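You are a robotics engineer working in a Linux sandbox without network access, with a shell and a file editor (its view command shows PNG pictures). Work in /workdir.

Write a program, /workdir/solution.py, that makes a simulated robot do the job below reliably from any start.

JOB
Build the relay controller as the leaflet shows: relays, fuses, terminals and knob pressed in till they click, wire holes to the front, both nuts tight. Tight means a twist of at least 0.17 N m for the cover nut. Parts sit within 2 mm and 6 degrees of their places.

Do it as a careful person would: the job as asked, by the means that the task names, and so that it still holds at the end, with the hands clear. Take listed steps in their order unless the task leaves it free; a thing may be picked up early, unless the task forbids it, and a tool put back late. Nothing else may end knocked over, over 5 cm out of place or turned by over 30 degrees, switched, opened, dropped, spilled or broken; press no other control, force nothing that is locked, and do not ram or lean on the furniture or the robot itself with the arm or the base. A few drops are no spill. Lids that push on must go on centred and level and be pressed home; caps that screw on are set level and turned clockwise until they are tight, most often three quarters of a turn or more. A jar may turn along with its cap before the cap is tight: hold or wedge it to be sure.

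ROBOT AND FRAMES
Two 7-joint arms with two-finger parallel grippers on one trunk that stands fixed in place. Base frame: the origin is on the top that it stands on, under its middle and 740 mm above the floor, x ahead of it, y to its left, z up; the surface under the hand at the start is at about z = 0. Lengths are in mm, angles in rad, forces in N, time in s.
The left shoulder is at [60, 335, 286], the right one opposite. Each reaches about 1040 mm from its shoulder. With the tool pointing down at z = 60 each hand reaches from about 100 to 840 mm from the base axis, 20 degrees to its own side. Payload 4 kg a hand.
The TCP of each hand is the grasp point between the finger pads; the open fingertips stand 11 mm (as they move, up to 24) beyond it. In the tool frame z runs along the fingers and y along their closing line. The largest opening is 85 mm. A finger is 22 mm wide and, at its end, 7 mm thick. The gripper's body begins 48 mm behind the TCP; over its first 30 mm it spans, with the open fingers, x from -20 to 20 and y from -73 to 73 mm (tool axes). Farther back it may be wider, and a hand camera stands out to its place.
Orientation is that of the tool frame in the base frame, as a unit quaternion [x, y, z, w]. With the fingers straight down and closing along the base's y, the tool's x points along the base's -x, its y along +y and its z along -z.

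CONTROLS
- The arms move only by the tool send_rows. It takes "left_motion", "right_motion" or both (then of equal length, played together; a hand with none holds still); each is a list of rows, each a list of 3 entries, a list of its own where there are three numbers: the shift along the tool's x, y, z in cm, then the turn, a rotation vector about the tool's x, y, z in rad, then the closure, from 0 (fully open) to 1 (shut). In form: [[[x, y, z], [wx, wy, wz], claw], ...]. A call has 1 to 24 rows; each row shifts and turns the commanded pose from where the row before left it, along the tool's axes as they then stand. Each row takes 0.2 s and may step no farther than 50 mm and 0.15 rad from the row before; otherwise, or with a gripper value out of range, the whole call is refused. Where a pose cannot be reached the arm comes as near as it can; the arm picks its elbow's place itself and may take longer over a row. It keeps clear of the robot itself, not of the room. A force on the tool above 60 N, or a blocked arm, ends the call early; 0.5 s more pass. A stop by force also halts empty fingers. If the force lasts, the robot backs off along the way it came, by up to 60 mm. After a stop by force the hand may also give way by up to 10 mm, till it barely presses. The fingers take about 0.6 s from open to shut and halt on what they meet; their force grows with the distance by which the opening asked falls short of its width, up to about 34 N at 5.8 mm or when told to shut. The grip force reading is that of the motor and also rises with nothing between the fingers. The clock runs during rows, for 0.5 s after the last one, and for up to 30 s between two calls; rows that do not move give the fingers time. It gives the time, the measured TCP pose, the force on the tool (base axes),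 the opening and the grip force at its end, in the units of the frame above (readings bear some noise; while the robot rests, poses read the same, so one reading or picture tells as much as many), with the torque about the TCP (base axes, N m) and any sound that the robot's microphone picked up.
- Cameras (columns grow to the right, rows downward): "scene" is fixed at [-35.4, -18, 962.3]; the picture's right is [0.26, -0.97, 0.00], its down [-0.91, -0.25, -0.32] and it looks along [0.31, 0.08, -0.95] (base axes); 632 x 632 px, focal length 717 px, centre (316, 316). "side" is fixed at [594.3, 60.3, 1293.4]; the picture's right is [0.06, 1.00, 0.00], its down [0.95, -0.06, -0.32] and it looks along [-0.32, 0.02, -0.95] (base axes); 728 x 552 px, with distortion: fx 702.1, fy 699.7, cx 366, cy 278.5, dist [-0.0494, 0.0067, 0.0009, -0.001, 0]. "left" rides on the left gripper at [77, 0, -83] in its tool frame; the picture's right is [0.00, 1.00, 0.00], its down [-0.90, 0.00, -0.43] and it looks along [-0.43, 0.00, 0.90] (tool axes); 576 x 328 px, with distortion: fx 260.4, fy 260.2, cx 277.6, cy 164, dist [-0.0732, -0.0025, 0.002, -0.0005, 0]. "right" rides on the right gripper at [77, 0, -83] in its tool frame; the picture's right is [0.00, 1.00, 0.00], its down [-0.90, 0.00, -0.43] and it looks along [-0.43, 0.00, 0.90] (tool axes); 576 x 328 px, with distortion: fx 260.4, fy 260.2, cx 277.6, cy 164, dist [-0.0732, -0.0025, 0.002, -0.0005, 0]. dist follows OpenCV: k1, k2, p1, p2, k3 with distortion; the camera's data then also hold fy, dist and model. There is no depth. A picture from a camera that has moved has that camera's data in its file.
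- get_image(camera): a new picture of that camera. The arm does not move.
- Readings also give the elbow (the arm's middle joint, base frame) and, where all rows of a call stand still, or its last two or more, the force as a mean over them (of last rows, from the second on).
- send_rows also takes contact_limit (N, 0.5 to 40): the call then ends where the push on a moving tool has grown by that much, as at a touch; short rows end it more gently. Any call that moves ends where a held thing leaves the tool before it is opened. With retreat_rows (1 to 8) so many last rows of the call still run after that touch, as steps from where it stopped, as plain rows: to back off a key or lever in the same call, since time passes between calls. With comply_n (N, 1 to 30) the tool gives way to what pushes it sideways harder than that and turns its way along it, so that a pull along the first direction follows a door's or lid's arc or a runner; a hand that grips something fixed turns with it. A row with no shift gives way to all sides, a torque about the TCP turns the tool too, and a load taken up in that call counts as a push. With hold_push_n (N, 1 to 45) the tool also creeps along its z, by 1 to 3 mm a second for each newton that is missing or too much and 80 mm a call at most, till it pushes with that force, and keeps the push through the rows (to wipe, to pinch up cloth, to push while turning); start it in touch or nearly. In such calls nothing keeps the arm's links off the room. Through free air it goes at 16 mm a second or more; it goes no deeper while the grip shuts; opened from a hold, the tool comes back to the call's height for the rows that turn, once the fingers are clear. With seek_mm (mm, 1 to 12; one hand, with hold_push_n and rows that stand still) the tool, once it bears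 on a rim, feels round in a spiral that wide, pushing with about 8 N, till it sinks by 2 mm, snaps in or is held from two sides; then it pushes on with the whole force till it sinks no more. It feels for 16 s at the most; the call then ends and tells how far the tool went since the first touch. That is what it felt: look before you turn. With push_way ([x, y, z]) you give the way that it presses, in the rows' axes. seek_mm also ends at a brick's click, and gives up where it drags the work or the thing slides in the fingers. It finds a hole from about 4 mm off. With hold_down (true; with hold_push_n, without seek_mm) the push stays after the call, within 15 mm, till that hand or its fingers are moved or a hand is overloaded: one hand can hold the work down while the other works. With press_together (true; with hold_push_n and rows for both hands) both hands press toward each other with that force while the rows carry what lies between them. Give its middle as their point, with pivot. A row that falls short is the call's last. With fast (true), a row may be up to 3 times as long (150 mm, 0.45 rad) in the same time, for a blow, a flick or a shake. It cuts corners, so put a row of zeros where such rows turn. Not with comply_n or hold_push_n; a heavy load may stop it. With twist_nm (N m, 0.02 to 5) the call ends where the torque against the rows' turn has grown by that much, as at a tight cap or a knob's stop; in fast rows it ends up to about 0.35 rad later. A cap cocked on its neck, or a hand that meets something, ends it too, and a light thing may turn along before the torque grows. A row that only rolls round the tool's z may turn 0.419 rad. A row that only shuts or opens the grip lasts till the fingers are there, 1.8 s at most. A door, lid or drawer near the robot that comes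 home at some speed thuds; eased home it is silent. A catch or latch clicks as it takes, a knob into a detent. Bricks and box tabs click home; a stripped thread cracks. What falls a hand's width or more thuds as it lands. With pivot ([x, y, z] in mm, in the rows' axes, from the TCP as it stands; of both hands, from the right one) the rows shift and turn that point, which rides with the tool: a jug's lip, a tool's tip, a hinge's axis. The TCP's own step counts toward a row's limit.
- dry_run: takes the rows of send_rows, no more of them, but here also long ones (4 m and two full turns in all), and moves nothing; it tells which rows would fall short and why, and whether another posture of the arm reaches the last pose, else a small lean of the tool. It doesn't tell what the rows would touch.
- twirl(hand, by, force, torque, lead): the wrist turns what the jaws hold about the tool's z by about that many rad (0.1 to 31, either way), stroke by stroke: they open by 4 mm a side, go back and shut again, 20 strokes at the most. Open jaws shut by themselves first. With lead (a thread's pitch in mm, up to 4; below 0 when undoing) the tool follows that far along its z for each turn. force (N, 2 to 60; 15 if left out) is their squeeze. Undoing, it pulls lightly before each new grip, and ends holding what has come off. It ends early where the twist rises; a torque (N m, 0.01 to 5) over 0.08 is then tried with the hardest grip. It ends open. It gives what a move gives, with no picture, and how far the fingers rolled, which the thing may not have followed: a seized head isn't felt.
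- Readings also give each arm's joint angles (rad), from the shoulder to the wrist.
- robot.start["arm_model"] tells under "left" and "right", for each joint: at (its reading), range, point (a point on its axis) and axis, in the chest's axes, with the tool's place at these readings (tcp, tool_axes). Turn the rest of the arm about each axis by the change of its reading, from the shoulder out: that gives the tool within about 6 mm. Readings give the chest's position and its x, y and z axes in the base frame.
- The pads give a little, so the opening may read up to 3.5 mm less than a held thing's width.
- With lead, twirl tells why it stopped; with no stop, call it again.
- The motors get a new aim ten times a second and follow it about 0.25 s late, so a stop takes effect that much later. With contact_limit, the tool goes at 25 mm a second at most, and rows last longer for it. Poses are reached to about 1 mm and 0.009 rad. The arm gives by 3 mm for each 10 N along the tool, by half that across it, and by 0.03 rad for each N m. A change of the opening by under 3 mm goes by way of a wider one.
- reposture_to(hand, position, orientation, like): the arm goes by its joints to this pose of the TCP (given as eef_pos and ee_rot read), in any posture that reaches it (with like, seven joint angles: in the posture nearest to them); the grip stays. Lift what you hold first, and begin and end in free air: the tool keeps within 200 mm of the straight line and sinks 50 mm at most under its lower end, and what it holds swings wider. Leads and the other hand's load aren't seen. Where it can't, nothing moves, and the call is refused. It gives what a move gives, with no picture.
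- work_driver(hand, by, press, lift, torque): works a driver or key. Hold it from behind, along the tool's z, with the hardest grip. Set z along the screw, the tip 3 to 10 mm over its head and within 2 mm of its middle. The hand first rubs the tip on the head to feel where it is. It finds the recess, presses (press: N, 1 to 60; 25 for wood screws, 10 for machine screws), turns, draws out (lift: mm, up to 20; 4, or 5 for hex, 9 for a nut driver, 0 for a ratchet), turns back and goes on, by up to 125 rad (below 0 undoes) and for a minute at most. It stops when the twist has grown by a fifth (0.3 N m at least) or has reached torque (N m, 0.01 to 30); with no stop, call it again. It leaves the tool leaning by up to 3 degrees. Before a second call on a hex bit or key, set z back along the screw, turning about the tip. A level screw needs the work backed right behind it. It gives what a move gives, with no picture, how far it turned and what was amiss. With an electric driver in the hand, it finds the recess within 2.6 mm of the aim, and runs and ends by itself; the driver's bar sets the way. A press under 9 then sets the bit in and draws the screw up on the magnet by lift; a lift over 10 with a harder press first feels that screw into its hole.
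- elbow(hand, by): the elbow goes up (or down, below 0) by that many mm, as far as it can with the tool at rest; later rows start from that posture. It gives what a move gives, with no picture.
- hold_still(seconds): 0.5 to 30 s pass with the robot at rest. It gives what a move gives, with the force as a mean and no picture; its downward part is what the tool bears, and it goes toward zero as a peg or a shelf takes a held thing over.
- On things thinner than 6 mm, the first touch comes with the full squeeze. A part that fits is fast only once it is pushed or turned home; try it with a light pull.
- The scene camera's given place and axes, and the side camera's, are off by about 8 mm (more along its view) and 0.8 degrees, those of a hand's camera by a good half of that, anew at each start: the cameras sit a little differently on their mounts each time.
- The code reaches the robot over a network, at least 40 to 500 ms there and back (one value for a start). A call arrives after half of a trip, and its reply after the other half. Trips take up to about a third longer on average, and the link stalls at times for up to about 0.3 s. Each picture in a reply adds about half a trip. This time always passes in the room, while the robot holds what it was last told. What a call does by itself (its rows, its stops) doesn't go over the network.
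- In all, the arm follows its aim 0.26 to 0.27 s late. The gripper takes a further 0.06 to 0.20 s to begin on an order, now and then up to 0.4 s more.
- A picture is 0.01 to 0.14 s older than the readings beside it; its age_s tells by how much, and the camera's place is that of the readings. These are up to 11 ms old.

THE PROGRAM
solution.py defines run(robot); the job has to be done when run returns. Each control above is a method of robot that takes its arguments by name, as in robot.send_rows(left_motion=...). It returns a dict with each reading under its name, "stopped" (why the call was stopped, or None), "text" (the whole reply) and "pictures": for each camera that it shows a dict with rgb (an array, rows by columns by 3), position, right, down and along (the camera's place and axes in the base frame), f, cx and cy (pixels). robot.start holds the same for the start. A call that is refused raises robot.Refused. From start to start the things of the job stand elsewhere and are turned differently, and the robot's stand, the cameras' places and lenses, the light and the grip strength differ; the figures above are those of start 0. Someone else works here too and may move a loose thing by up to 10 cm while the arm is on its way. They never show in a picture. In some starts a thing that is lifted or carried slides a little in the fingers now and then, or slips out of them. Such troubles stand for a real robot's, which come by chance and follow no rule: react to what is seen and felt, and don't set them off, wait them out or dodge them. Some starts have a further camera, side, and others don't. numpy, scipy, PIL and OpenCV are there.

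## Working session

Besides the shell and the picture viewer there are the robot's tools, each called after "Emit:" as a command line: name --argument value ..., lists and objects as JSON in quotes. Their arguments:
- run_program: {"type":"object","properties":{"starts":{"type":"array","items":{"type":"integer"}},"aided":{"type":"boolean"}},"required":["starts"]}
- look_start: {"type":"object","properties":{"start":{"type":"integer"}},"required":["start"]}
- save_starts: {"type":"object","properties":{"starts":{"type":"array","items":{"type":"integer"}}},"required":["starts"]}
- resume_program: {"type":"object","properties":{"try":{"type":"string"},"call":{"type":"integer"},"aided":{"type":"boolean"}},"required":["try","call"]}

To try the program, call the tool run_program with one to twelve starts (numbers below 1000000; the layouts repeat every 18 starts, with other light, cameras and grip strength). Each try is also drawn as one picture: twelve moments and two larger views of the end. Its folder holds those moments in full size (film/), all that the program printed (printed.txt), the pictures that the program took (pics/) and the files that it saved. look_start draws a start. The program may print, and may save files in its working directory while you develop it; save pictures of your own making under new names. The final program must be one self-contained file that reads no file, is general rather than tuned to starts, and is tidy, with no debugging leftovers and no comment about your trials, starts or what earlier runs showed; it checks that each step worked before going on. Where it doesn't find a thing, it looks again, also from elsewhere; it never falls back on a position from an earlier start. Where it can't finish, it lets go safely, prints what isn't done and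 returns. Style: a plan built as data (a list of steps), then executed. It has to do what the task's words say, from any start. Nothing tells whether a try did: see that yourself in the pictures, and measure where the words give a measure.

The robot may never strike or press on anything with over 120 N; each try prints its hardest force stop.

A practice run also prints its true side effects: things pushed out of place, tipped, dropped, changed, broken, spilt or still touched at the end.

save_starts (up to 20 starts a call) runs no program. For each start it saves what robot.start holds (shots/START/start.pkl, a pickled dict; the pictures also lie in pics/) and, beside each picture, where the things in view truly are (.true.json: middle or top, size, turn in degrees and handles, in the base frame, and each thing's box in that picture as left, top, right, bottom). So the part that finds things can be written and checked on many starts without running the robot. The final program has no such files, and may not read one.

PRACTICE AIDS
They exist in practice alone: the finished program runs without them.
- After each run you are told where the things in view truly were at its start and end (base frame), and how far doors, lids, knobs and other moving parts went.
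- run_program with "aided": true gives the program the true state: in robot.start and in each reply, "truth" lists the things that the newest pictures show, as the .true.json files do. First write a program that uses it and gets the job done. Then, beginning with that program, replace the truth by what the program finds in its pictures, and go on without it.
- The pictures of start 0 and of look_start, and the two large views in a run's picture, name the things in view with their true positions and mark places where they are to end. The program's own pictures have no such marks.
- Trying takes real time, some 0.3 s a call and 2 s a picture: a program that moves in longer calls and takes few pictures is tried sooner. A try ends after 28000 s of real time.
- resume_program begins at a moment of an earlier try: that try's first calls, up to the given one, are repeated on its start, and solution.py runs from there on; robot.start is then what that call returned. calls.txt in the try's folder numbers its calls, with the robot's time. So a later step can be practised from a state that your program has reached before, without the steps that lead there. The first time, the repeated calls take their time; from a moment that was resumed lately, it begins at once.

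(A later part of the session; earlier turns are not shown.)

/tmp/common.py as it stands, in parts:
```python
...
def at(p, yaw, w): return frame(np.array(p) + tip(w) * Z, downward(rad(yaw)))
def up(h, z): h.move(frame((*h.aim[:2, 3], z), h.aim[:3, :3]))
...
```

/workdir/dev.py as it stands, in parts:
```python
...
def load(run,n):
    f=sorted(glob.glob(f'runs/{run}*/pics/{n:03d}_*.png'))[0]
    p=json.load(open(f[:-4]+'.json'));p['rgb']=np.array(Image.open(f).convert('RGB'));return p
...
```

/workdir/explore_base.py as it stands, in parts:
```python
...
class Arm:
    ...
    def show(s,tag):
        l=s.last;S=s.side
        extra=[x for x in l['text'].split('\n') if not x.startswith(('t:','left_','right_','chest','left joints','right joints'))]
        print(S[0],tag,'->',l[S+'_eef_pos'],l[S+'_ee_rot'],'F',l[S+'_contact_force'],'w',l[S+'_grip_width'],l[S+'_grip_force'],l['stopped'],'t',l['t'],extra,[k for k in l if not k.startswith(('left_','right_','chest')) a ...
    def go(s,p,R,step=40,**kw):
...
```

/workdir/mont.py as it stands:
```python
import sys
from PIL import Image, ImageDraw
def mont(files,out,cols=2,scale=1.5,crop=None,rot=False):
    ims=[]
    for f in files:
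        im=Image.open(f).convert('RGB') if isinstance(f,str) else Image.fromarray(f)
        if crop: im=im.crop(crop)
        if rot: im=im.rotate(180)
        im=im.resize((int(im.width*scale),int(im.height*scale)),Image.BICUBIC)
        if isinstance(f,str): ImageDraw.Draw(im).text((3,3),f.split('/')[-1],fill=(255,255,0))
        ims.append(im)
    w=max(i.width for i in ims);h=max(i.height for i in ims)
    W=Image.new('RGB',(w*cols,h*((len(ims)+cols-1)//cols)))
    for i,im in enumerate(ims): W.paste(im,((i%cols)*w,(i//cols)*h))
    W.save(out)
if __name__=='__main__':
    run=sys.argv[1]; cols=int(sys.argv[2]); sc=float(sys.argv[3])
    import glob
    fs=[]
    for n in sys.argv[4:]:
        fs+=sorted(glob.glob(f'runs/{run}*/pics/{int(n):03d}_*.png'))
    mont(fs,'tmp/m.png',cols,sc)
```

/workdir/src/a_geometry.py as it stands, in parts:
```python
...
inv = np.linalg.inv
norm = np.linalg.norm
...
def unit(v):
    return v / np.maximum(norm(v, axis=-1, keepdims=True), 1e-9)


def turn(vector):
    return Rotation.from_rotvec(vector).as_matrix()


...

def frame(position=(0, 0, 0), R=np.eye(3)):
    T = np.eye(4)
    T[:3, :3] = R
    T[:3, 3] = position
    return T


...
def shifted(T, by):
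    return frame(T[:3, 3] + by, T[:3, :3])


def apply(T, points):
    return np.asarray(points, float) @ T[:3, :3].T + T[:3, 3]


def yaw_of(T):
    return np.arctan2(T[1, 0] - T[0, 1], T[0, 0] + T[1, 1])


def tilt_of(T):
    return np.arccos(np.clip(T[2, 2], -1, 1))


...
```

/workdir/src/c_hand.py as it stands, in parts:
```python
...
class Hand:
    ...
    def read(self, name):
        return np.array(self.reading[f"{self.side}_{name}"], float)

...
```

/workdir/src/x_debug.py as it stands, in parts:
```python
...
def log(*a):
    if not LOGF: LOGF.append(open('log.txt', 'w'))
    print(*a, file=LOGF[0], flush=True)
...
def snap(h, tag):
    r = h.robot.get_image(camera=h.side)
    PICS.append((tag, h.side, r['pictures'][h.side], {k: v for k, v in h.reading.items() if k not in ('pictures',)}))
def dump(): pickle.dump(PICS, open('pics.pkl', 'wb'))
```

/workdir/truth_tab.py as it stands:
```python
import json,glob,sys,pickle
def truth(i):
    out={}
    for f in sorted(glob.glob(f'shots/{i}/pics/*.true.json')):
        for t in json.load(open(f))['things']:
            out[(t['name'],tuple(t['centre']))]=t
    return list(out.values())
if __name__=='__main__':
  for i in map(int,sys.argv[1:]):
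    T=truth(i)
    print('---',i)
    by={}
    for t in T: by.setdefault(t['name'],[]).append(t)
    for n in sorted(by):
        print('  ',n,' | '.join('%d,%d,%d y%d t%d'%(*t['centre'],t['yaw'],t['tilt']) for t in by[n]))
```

```bash
cd /workdir && cat > src/b_models.py <<'EOF'

# ---------------------------------------------------------------- models of the parts
# A part's frame: origin under the middle of its body, x to the controller's back, z up.


class Shape:
    """The edges that a thing shows in pictures, and the boxes and upright rods that it fills."""

    def __init__(self, step=1.5):
        self.step = step
        self.edges = np.zeros((0, 13))  # point, direction, normals of both faces, drawn on one face
        self.boxes, self.rods = [], []

    def line(self, a, b, face, other, drawn=False):
        a, b = np.array(a, float), np.array(b, float)
        length = norm(b - a)
        n = max(1, int((length - 1) / self.step))
        shares = (0.5 + (np.arange(n) + 0.5) / n * (length - 1)) / length
        rows = [[*(a + k * (b - a)), *unit(b - a), *face, *other, drawn] for k in shares]
        self.edges = np.vstack([self.edges, rows])
        return self

    def patch(self, middle, u, v):
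        """A rectangle on a face, given by its two half sides; u x v points out of the face."""
        middle = np.array(middle, float)
        for a, b in ((u, v), (-u, v), (v, u), (-v, u)):
            self.line(middle + a - b, middle + a + b, unit(np.cross(u, v)), unit(a), True)
        return self

    def ring(self, x, y, radius, z, face=Z, drawn=True):
        n = int(np.clip(2 * np.pi * radius / self.step, 8, 36))
        outs = [np.array([np.cos(a), np.sin(a), 0]) for a in np.arange(n) * 2 * np.pi / n]
        rows = [[*(radius * o + (x, y, z)), *np.cross(Z, o), *face, *o, drawn] for o in outs]
        self.edges = np.vstack([self.edges, rows])
        return self

    def box(self, x, y, dx, dy, low, high, foot=True):
        self.boxes.append([[x - dx / 2, y - dy / 2, low], [x + dx / 2, y + dy / 2, high]])
        half_x, half_y = dx / 2 * X, dy / 2 * Y
        for a, b in ((half_x, half_y), (half_y, -half_x), (-half_x, -half_y), (-half_y, half_x)):
            m = a + (x, y, 0)
            self.line(m - b + high * Z, m + b + high * Z, Z, unit(a))
            if foot:
                self.line(m - b + low * Z, m + b + low * Z, -Z, unit(a))
            if foot and high - low > 5:
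                self.line(m + b + low * Z, m + b + high * Z, unit(a), unit(b))
        return self

    def rod(self, x, y, radius, low, high):
        self.rods.append([x, y, radius, low, high])
        return self.ring(x, y, radius, high, Z, False).ring(x, y, radius, low, -Z, False)

    def blades(self, places):
        for x, y in places:
            for face in (X, -X):
                for side in (Y, -Y):
                    self.line(side + (x, y, -4), side + (x, y, 0), face, side, True)
        return self

    def joined(self, other, at, edges=True):
        """This shape with another one standing at a place in it."""
        both = Shape(self.step)
        moved = other.edges + np.r_[at, np.zeros(10)]
        both.edges = np.vstack([self.edges, moved]) if edges else self.edges
        both.boxes = self.boxes + [np.add(box, at) for box in other.boxes]
        both.rods = self.rods + [np.add(rod, [at[0], at[1], 0, at[2], at[2]]) for rod in other.rods]
        return both

    def hulls(self):
        """The corner points of each solid."""
        around = np.arange(12) * np.pi / 6
        return [corners(*box) for box in self.boxes] + [
            np.array([(x + r * np.cos(a), y + r * np.sin(a), z) for a in around for z in (low, high)])
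            for x, y, r, low, high in self.rods]

    def hides(self, eye, points):
        ways = unit(eye - points)
        ways[abs(ways) < 1e-9] = 1e-9
        hidden = np.zeros(len(points), bool)
        for low, high in self.boxes:
            a, b = (np.add(low, 0.05) - points) / ways, (np.add(high, -0.05) - points) / ways
            hidden |= np.maximum(a, b).min(1) > np.maximum(np.minimum(a, b).max(1), 0) + 0.1
        flat = (ways[:, :2] ** 2).sum(1)
        for x, y, r, low, high in self.rods:
            off = points[:, :2] - (x, y)
            mid = -(off * ways[:, :2]).sum(1) / flat
            half = np.sqrt(np.maximum(mid ** 2 - ((off ** 2).sum(1) - (r - 0.05) ** 2) / flat, 0))
            a, b = (low + 0.05 - points[:, 2]) / ways[:, 2], (high - 0.05 - points[:, 2]) / ways[:, 2]
            enter = np.maximum(np.maximum(mid - half, np.minimum(a, b)), 0)
            hidden |= np.minimum(mid + half, np.maximum(a, b)) > enter + 0.1
        return hidden

    def seen_from(self, eye):
        """Visible edge points, their directions and, on the outline, the outward direction."""
        rows = [self.edges]
        for x, y, r, low, high in self.rods:
            towards = (eye - (x, y, 0)) * (1, 1, 0)
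            angle = np.arccos(min(1, r / max(norm(towards), 1e-9)))
            for out in (turn(s * angle * Z) @ unit(towards) for s in (1, -1)):
                heights = np.arange(low + 1, high - 0.5, self.step)
                rows.append([[*(r * out + (x, y, z)), *Z, *unit(towards), *out, 2] for z in heights])
        rows = np.vstack(rows)
        sight = unit(eye - rows[:, :3])
        a, b, drawn = (sight * rows[:, 6:9]).sum(1), (sight * rows[:, 9:12]).sum(1), rows[:, 12]
        near, far = np.maximum(a, b), np.minimum(a, b)
        shown = np.where(drawn > 0, a > 0.15, (near > 0.15) & ((far < 0) | (far > 0.2)))
        shown &= ~self.hides(eye, rows[:, :3])
        outline = (drawn == 2) | ((drawn == 0) & (far < 0))
        across = np.cross(rows[:, 3:6], sight)
        side = np.sign((across * (rows[:, 9:12] + (drawn == 0)[:, None] * rows[:, 6:9])).sum(1))
        return rows[shown, :3], rows[shown, 3:6], (across * (side * outline)[:, None])[shown]


def corners(low, high):
    return np.array([(x, y, z) for x in (low[0], high[0]) for y in (low[1], high[1]) for z in (low[2], high[2])])


PINS = [(36, 52), (36, -52), (-36, 62), (-36, -62)]
STUDS = [(0, 68), (0, -68)]
SHAFT = (0, -38)
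PIN_TOP, STUD_TOP, SHAFT_TOP, SOCKET_TOP = 19.0, 69.0, 57.0, 9.0
SOCKETS = {"relay": [(0, -9), (0, 18), (0, 45)], "blue fuse": [(36, -30)], "red fuse": [(36, 0)],
           "green terminal": [(-35, -26), (-35, 26)], "supply terminal": [(35, 30)]}
SIZES = {"spacer": (12, 12, 12), "nut": (24, 24, 14), "knob": (20, 20, 16), "relay": (16, 20, 29),
         "blue fuse": (9, 20, 25), "red fuse": (9, 20, 25), "green terminal": (14, 28, 26),
         "supply terminal": (14, 16.5, 26), "board": (92, 148, 9), "cover": (104, 160, 58)}
WIRE_HOLES = {"green terminal": (-9.75, -3.25, 3.25, 9.75), "supply terminal": (-3.6, 3.6)}
ROUND = ("spacer", "nut", "knob")


def plate_shape():
    shape = Shape(2.5).box(0, 0, 116, 174, -8, 0, foot=False)
    shape.line((-54, -30, 0), (-54, 30, 0), Z, X, True)
    for x, y in PINS:
        shape.rod(x, y, 2.4, 0, PIN_TOP)
    for x, y in STUDS:
        shape.rod(x, y, 2.9, 0, STUD_TOP)
    return shape


def board_shape():
    """The board's origin is on its upper face."""
    shape = Shape(2.5).box(0, 0, 92, 148, -1.6, 0, foot=False)
    for places, radius in ((PINS, 2.85), (STUDS, 3.5)):
        for x, y in places:
            shape.ring(x, y, radius, 0)
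    for kind, places in SOCKETS.items():
        dx, dy, _ = SIZES[kind]
        for x, y in places:
            shape.box(x, y, dx + 4.7, dy + 4.7, 0, SOCKET_TOP)
    return shape.box(*SHAFT, 14, 14, 0, 12).rod(*SHAFT, 3, 12, SHAFT_TOP)


def cover_shape():
    shape = Shape(3.0).box(0, 0, 104, 160, 0, 28.5).box(0, 0, 45, 160, 28.5, 58)
    shape.patch((0, 16, 58), 15 * X, 33 * Y).ring(*SHAFT, 4, 58)
    for x, y in STUDS:
        shape.ring(x, y, 3.5, 58)
    for kind, places in SOCKETS.items():
        dx, dy, _ = SIZES[kind]
        for x, y in places if kind != "relay" else ():
            shape.patch((x, y, 28.5), (dx / 2 + 1.5) * X, (dy / 2 + 1.5) * Y)
    return shape


def small_shape(kind):
    dx, dy, dz = SIZES[kind]
    if kind in ROUND:
        shape = Shape().rod(0, 0, dx / 2, 0, dz).ring(0, 0, 8 if kind == "knob" else 3, dz)
        return shape.ring(0, 0, 3, 0, -Z)
    shape = Shape().box(0, 0, dx, dy, 0, dz)
    for y in WIRE_HOLES.get(kind, ()):
        shape.patch((-dx / 2, y, 19), 2.4 * Z, 1.9 * Y).ring(1.5, y, 2.1, dz)
    rows = {"relay": (-5, 0, 5), "green terminal": (-7.7, -2.6, 2.6, 7.7), "supply terminal": (-2.6, 2.6)}
    return shape.blades([(x, y) for x in ((-3, 3) if kind == "relay" else (0,)) for y in rows.get(kind, (-5, 5))])


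SHAPES = {kind: small_shape(kind) for kind in SIZES if kind not in ("board", "cover")}
SHAPES.update(plate=plate_shape(), board=board_shape(), cover=cover_shape())


def fingertip(opening):
    """How far the fingertips stand beyond the TCP."""
    return np.sqrt(57.15 ** 2 - (opening / 2 - 5) ** 2) - 33.15


def gripper_solids(opening):
    """The corner points of the convex pieces of a gripper and its wrist, in the tool frame."""
    tip, inner = fingertip(opening), opening / 2
    outlines = [(11, [(inner, tip), (inner + 7.3, tip), (inner + 7.3, tip - 38), (inner, tip - 38)]),
                (11, [(inner + 7, tip - 6.5), (inner + 12.5, tip - 6.5), (inner + 12.5, tip - 40), (inner + 7, tip - 40)]),
                (14, [(inner + 1, tip - 38), (inner + 13, tip - 39), (inner + 30, tip - 44), (inner + 31, tip - 55)]),
                (19, [(inner + 1, tip - 42), (inner + 14, tip - 42), (20, -80), (7, -80)]),
                (19, [(inner + 20, tip - 47), (inner + 31, tip - 47), (68, -68), (68, -92), (50, -88)])]
    solids = [np.array([(x, s * y, z) for x in (-half, half) for y, z in outline])
              for half, outline in outlines for s in (1, -1)]
    return solids + [corners((-20, -36, -80), (20, 36, -48)), corners((-40, -42, -150), (40, 42, -80)),
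                     corners((-58, -20, -125), (-38, 20, -78)), corners((38, -17, -120), (98, 17, -80)),
                     corners((-48, -48, -360), (48, 48, -150))]

EOF
cat > src/c_vision.py <<'EOF'

# ---------------------------------------------------------------- pictures

MOUNT = frame((77, 0, -83), np.array([(0, 1, 0), (-0.9029, 0, -0.4298), (-0.4298, 0, 0.9029)]).T)
GAMMA = 2.2
LYING = np.array([0, 0, 0.5, 30, 30, 0.01])  # how far a pose may be off: three turns, three shifts
STANDING = np.array([0, 0, 0.5, 30, 30, 30])
FREE = np.array([0.5, 0.5, 0.5, 30, 30, 30])


def ramp(values, low, high):
    return np.clip((values - low) / (high - low), 0, 1)


def filled(shape, outlines):
    mask = np.zeros(shape, np.uint8)
    for outline in outlines:
        cv2.fillConvexPoly(mask, cv2.convexHull(np.round(outline).astype(np.int32)), 1)
    return mask


class View:
    """A picture from a hand camera. The lens object holds that camera's calibration."""

    def __init__(self, picture, lens, opening):
        self.lens = lens
        self.rgb = picture["rgb"].astype(np.float32)
        self.light = cv2.GaussianBlur((self.rgb / 255) ** GAMMA, (0, 0), 0.6)
        u, _, v = np.linalg.svd(np.array([picture[axis] for axis in ("right", "down", "along")], float).T)
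        self.tool = frame(picture["position"], u @ v) @ inv(MOUNT)
        self.focal = np.array([picture["f"], picture.get("fy", picture["f"])], float)
        self.centre = np.array([picture["cx"], picture["cy"]], float)
        self.warp = np.array(picture.get("dist", np.zeros(5)), float)
        self.size = np.array(self.rgb.shape[1::-1])
        self.clear = np.pad(np.ones(self.size[::-1] - 6, bool), 3)
        self.block([apply(self.tool, solid) for solid in gripper_solids(opening)[:10]], lens.doubt)
        self.cache = {}

    @property
    def pose(self):
        return self.tool @ self.lens.mount

    @property
    def eye(self):
        return self.pose[:3, 3]

    def distort(self, xy):
        k1, k2, p1, p2, k3 = self.warp
        x, y = xy[..., 0], xy[..., 1]
        r = np.minimum(x * x + y * y, 3)
        gain = 1 + r * (k1 + r * (k2 + r * k3))
        return np.stack([x * gain + 2 * p1 * x * y + p2 * (r + 2 * x * x),
                         y * gain + 2 * p2 * x * y + p1 * (r + 2 * y * y)], -1)

    def project(self, points):
        pose = self.pose
        q = (points - pose[:3, 3]) @ pose[:3, :3]
        return self.distort(q[..., :2] / np.maximum(q[..., 2:], 5)) * self.focal + self.centre

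    def ray(self, pixels):
        xy = seen = (np.asarray(pixels, float) - self.centre) / self.focal
        for _ in range(8):
            xy = xy + seen - self.distort(xy)
        return unit(np.concatenate([xy, np.ones_like(xy[..., :1])], -1) @ self.pose[:3, :3].T)

    def at_height(self, pixels, z):
        ray = self.ray(pixels)
        return self.eye + ray * (z - self.eye[2]) / np.minimum(ray[..., 2:], -0.05)

    def pick(self, image, pixels):
        u, v = np.moveaxis(np.clip(np.round(pixels), 0, self.size - 1).astype(int), -1, 0)
        return image[v, u]

    def shows(self, points):
        return self.pick(self.clear, self.project(points))

    def covered(self, solids, margin):
        mask = filled(self.clear.shape, [self.project(solid) for solid in solids])
        return cv2.dilate(mask, np.ones((2 * margin + 1,) * 2, np.uint8)) > 0

    def block(self, solids, margin=2):
        self.clear &= ~self.covered(solids, margin)

    def colour(self, name):
        """How much each pixel looks like that colour, from 0 to 1."""
        if "hsv" not in self.cache:
            balanced = cv2.GaussianBlur(self.rgb, (0, 0), 0.6) * self.lens.balance / 255
            self.cache["hsv"] = cv2.split(cv2.cvtColor(balanced, cv2.COLOR_RGB2HSV))
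        if name not in self.cache:
            self.cache[name] = COLOURS[name](*self.cache["hsv"]).astype(np.float32)
        return self.cache[name]

    def evidence(self, colour):
        """For 16 outward directions, how well each pixel suits an inner edge, then an outline."""
        if "edges" not in self.cache:
            smooth = cv2.GaussianBlur(self.rgb, (0, 0), 0.9)
            dv, du = np.gradient(smooth, axis=(0, 1))
            uu, uv, vv = (du * du).sum(2), (du * dv).sum(2), (dv * dv).sum(2)
            peak = cv2.dilate(np.sqrt(uu + vv), np.ones((5, 5))) + 4
            slopes = [np.sqrt(np.maximum(c * c * uu + 2 * c * s * uv + s * s * vv, 0)) for c, s in COMPASS[:8]]
            self.cache["edges"] = np.stack([np.maximum(slopes[i] - 0.6 * slopes[i - 4], 0) / peak
                                            for i in range(8)] * 2).astype(np.float32)
        edges = self.cache["edges"]
        if colour is None:
            return np.concatenate([edges, edges])
        dv, du = np.gradient(cv2.GaussianBlur(self.colour(colour), (0, 0), 1.2))
        steps = np.stack([np.clip(-4 * (c * du + s * dv), -0.5, 1) for c, s in COMPASS]).astype(np.float32)
        return np.concatenate([edges, 0.6 * (edges + steps)])

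    def edges_of(self, shape, T):
        """Visible edge points: in the room, in the picture, their normals there, and outline flags."""
        points, directions, outward = shape.seen_from(apply(inv(T), self.eye))
        points = apply(T, points)
        pixels = self.project(points)
        along = unit(self.project(points + 0.1 * directions @ T[:3, :3].T) - pixels)
        normals = along[:, ::-1] * (1, -1)
        side = ((self.project(points + 0.1 * outward @ T[:3, :3].T) - pixels) * normals).sum(1)
        normals[side < 0] *= -1
        keep = self.pick(self.clear, pixels)
        return points[keep], pixels[keep], normals[keep], outward.any(1)[keep]

    def misfit(self, shape, T, reach):
        """Edge points, their distance (px) from the picture's edges, its change per mm, and weights."""
        points, pixels, normals, _ = self.edges_of(shape, T)
        if not len(points):
            return points, np.zeros(0), np.zeros((0, 3)), np.zeros(0)
        steps = np.arange(-reach - 1, reach + 1.01, 0.5)
        across = pixels[:, None] + normals[:, None] * steps[:, None]
        along = 0.7 * normals[:, None, ::-1] * (1, -1)
        profile = sum(cv2.remap(self.light, (across + s * along).astype(np.float32), None, cv2.INTER_CUBIC)
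                      for s in (1, -1)) / 2
        slope = norm(profile[:, 2:] - profile[:, :-2], axis=2)
        shown = 255 * np.maximum(profile, 0) ** (1 / GAMMA)
        contrast = norm(shown[:, 3:-1] - shown[:, 1:-3], axis=2)
        peaks = (slope[:, 1:-1] >= slope[:, 2:]) & (slope[:, 1:-1] > slope[:, :-2])
        merit = peaks * np.minimum(contrast, 15 + contrast / 3) * np.exp(-(steps[2:-2] / reach) ** 2)
        i, k = np.arange(len(points)), merit.argmax(1)
        a, b, c = slope[i, k], slope[i, k + 1], slope[i, k + 2]
        weights = ramp(contrast[i, k], 3, 18) * peaks[i, k]
        found = steps[k + 2] + np.clip(0.25 * (a - c) / np.minimum(a - 2 * b + c, -1e-9), -0.5, 0.5)
        change = np.stack([((self.project(points + 0.01 * e) - pixels) * normals).sum(1) for e in (X, Y, Z)], 1)
        return points, -found, change / 0.01, weights


class Lens:
    """What has been learned of one hand camera: its true mount and its colour balance."""

    def __init__(self):
        self.mount = MOUNT
        self.balance = np.ones(3, np.float32)
        self.doubt = 14  # pixels kept clear around the fingers

    def balance_on(self, views):
        """The dark mat serves as a grey card."""
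        pixels = np.vstack([view.rgb[view.clear] for view in views])
        high, low = pixels.max(1), pixels.min(1)
        grey = pixels[(high > 35) & (high < 125) & (high - low < 0.22 * high)]
        for _ in range(4):
            middle = np.median(grey, 0)
            shares = grey / middle
            grey = grey[(np.ptp(shares, axis=1) < 0.1) & (abs(shares[:, 1] - 1) < 0.4)]
        self.balance = (middle.mean() / middle * (78 / middle.mean()) ** 0.5).astype(np.float32)
        for view in views:
            view.cache.clear()


def hue_near(hue, middle, width):
    return ramp(abs((hue - middle + 180) % 360 - 180), width + 6, width - 2)


COMPASS = [(np.cos(a), np.sin(a)) for a in np.arange(16) * np.pi / 8]
COLOURS = {
    "orange": lambda h, s, v: hue_near(h, 31, 11) * ramp(s, 0.3, 0.48) * ramp(v, 0.1, 0.18),
    "stripe": lambda h, s, v: hue_near(h, 20, 12) * ramp(s, 0.2, 0.4) * ramp(v, 0.25, 0.4),
    "red": lambda h, s, v: hue_near(h, 0, 11) * ramp(s, 0.3, 0.48) * ramp(v, 0.1, 0.18),
    "green": lambda h, s, v: hue_near(h, 130, 32) * ramp(s, 0.14, 0.3) * ramp(v, 0.08, 0.16),
    "blue": lambda h, s, v: hue_near(h, 232, 17) * ramp(s, 0.2, 0.4) * ramp(v, 0.1, 0.18),
    "pink": lambda h, s, v: hue_near(h, 0, 22) * ramp(s, 0.06, 0.12) * ramp(s, 0.42, 0.34) * ramp(v, 0.4, 0.5),
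    "pale": lambda h, s, v: ramp(v, 0.33, 0.5) * np.maximum(ramp(s, 0.16, 0.08), hue_near(h, 60, 35) * ramp(s, 0.32, 0.24)),
    "grey": lambda h, s, v: ramp(v, 0.48, 0.4) * ramp(s, 0.22, 0.14),
    "black": lambda h, s, v: ramp(v, 0.28, 0.18) * ramp(s * v, 0.08, 0.05),
}
COLOUR_OF = {"spacer": "pale", "nut": None, "knob": None, "relay": "orange", "blue fuse": "blue",
             "red fuse": "red", "green terminal": "green", "supply terminal": "black", "board": None,
             "cover": "pale", "plate": None}


def blobs(mask, least):
    """The pixel lists of a mask's connected patches."""
    count, labels, stats, _ = cv2.connectedComponentsWithStats(mask.astype(np.uint8))
    return [np.argwhere(labels[y:y + h, x:x + w] == i)[:, ::-1] + (x, y)
            for i, (x, y, w, h, area) in enumerate(stats) if i and area >= least]


def moved_by(T, twist):
    return frame(T[:3, 3] + twist[3:], turn(twist[:3]) @ T[:3, :3])


def robust(misses, weights, reach):
    return weights / (1 + (misses / max(0.35, reach / 4)) ** 2)


def fit(views, shape, T, slack, reaches=(4, 3, 2, 2, 2), axes=np.eye(3)):
    """The pose near T at which the shape's edges lie on those of the pictures."""
    basis = np.kron(np.eye(2), axes) * slack
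    state = np.zeros(6)
    for reach in reaches:
        H, g = 0.5 * np.eye(6), 0.5 * state
        for view in views:
            points, misses, change, weights = view.misfit(shape, T, reach)
            J = np.hstack([np.cross(points - T[:3, 3], change), change]) @ basis
            weights = robust(misses, weights, reach)
            H, g = H + J.T @ (J * weights[:, None]), g + J.T @ (weights * misses)
        step = -np.linalg.solve(H, g)
        state, T = state + step, moved_by(T, basis @ step)
    return T


def support(view, shape, T):
    """The share of the shape's visible edges that the picture bears out."""
    _, misses, _, weights = view.misfit(shape, T, 2)
    return float((np.sqrt(weights) * ramp(abs(misses), 1.1, 0.5)).sum() / max(len(misses), 20))


def match(view, kind, poses, span, keep=3, shape=None):
    """Slides each pose over the picture by up to span pixels; gives the best as (score, pose)."""
    shape = shape or SHAPES[kind]
    maps = np.pad(view.evidence(COLOUR_OF[kind]), ((0, 0), (span, span), (span, span)))
    windows = np.lib.stride_tricks.sliding_window_view(maps, (2 * span + 1,) * 2, axis=(1, 2))
    found = []
    for T in poses:
        points, pixels, normals, outline = view.edges_of(shape, T)
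        if len(points) < 8:
            continue
        way = np.round(np.arctan2(normals[:, 1], normals[:, 0]) * 8 / np.pi).astype(int) % 16
        u, v = np.round(pixels).astype(int).T
        scores = windows[way + 16 * outline, v, u].sum(0) / (len(points) + 10)
        shift = np.array(np.unravel_index(scores.argmax(), scores.shape))[::-1] - span
        middle = points.mean(0)
        there = view.at_height(view.project(middle) + shift, middle[2])
        found.append((float(scores.max()), shifted(T, there - middle)))
    return sorted(found, key=lambda entry: -entry[0])[:keep]


def calibrate(lens, views, shape, T):
    """Fits a camera's mount and a level thing's pose to several views of that thing."""
    for reach in (8, 8, 6, 5, 4, 3, 3, 2, 2, 2):
        H, g = np.diag([1e3] * 3 + [0.01] * 3 + [1e12, 1e12, 1, 0.001, 0.001, 0.001]), np.zeros(12)
        for view in views:
            points, misses, change, weights = view.misfit(shape, T, reach)
            R = view.pose[:3, :3]
            J = np.hstack([-np.cross(points - view.eye, change) @ R, -change @ R,
                           np.cross(points - T[:3, 3], change), change])
            weights = robust(misses, weights, reach)
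            H, g = H + J.T @ (J * weights[:, None]), g + J.T @ (weights * misses)
        step = -np.linalg.solve(H, g)
        lens.mount, T = lens.mount @ frame(step[3:6], turn(step[:3])), moved_by(T, step[6:])
    return T

EOF
mv src/c_hand.py src/d_hand.py
cat > lib.py <<'EOF'
import os,glob,pickle,sys
os.environ['OMP_NUM_THREADS']='1';os.environ['OPENBLAS_NUM_THREADS']='1'
for f in sorted(glob.glob('/workdir/src/[a-t]_*.py')): exec(compile(open(f).read(),f,'exec'))
from mont import mont
from truth_tab import truth
cv2.setNumThreads(1)
np.set_printoptions(precision=2,suppress=True,linewidth=200)
def draw(v,items,scale=3,around=None,half=50):
    im=cv2.resize(v.rgb.astype(np.uint8),None,fx=scale,fy=scale,interpolation=cv2.INTER_CUBIC)
    for sh,T in items:
        if isinstance(sh,str): sh=SHAPES[sh]
        for p in v.edges_of(sh,T)[1]: cv2.circle(im,tuple(np.round(((p+.5)*scale-.5)*16).astype(int).tolist()),12,(255,255,0),-1,cv2.LINE_AA,4)
    if around is not None:
        u,w=(v.project(np.array(around,float))*scale).astype(int);h=half*scale
        im=np.pad(im,((h,h),(h,h),(0,0)));u=np.clip(u,0,576*scale);w=np.clip(w,0,328*scale);im=im[w:w+2*h,u:u+2*h]
    return np.ascontiguousarray(im)
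def oldviews(run):
    L=pickle.load(open(f'/workdir/runs/{run}/log.pkl','rb'));lens={'left':Lens(),'right':Lens()};V=[]
    for e in L:
        if e[0]=='truth': continue
        tag,sd,r,last=e
        v=View(r['pictures'][sd],lens[sd],last[sd+'_grip_width']);v.side=sd;v.tag=tag;v.last=last;V.append(v)
    return V,lens
def ps(T): return '(%.2f %.2f %.2f | yaw %.1f tilt %.1f)'%(*T[:3,3],np.degrees(yaw_of(T)),np.degrees(tilt_of(T)))
EOF
cat > /tmp/t.py <<'EOF'
from lib import *
import time
for run,P in(('004_start15',(330,-30,16)),):
    V,lens=oldviews(run)
    vs=V[23:30]
    b=np.median([v.tool[:3,3]-v.last['right_eef_pos'] for v in vs],0);print('bias',b)
    for v in V:
        if v.side=='right': v.tool[:3,3]-=b
    t=time.time();T=calibrate(lens['right'],vs,SHAPES['plate'],frame(P));print(time.time()-t)
    print(ps(T),ps(inv(MOUNT)@lens['right'].mount),[round(support(v,SHAPES['plate'],T),2) for v in vs])
    for v in vs: print(ps(fit([v],SHAPES['plate'],T,STANDING)),ps(v.tool))
    mont([draw(vs[i],[('plate',T)],2) for i in(0,2)],'tmp/m.png',1,1)
EOF
cp /tmp/t.py t.py; python3 t.py
```

```text
bias [ 0.49 -0.98 -0.26]
0.6363818645477295
(329.90 -29.82 15.54 | yaw 0.2 tilt 0.0) (1.62 -0.43 0.14 | yaw 0.3 tilt 0.4) [0.91, 0.88, 0.93, 0.89, 0.91, 0.78, 0.84]
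(330.12 -29.81 15.82 | yaw 0.2 tilt 0.0) (312.37 -29.39 127.02 | yaw 178.4 tilt 180.0)
(329.74 -29.77 15.87 | yaw 0.2 tilt 0.0) (352.23 -30.17 137.56 | yaw -2.2 tilt 159.6)
(330.05 -29.98 15.44 | yaw 0.2 tilt 0.0) (321.65 -15.25 127.91 | yaw 139.9 tilt 180.0)
(329.79 -29.95 15.42 | yaw 0.3 tilt 0.0) (338.50 -15.12 127.80 | yaw 55.4 tilt 180.0)
(329.97 -29.68 15.49 | yaw 0.3 tilt 0.0) (347.54 -29.80 127.84 | yaw -11.2 tilt 180.0)
(329.95 -29.21 15.74 | yaw 0.2 tilt 0.0) (329.29 26.10 114.27 | yaw -90.0 tilt 160.0)
(329.50 -29.75 15.56 | yaw 0.3 tilt 0.0) (281.57 -2.62 114.90 | yaw -30.0 tilt 160.0)
```

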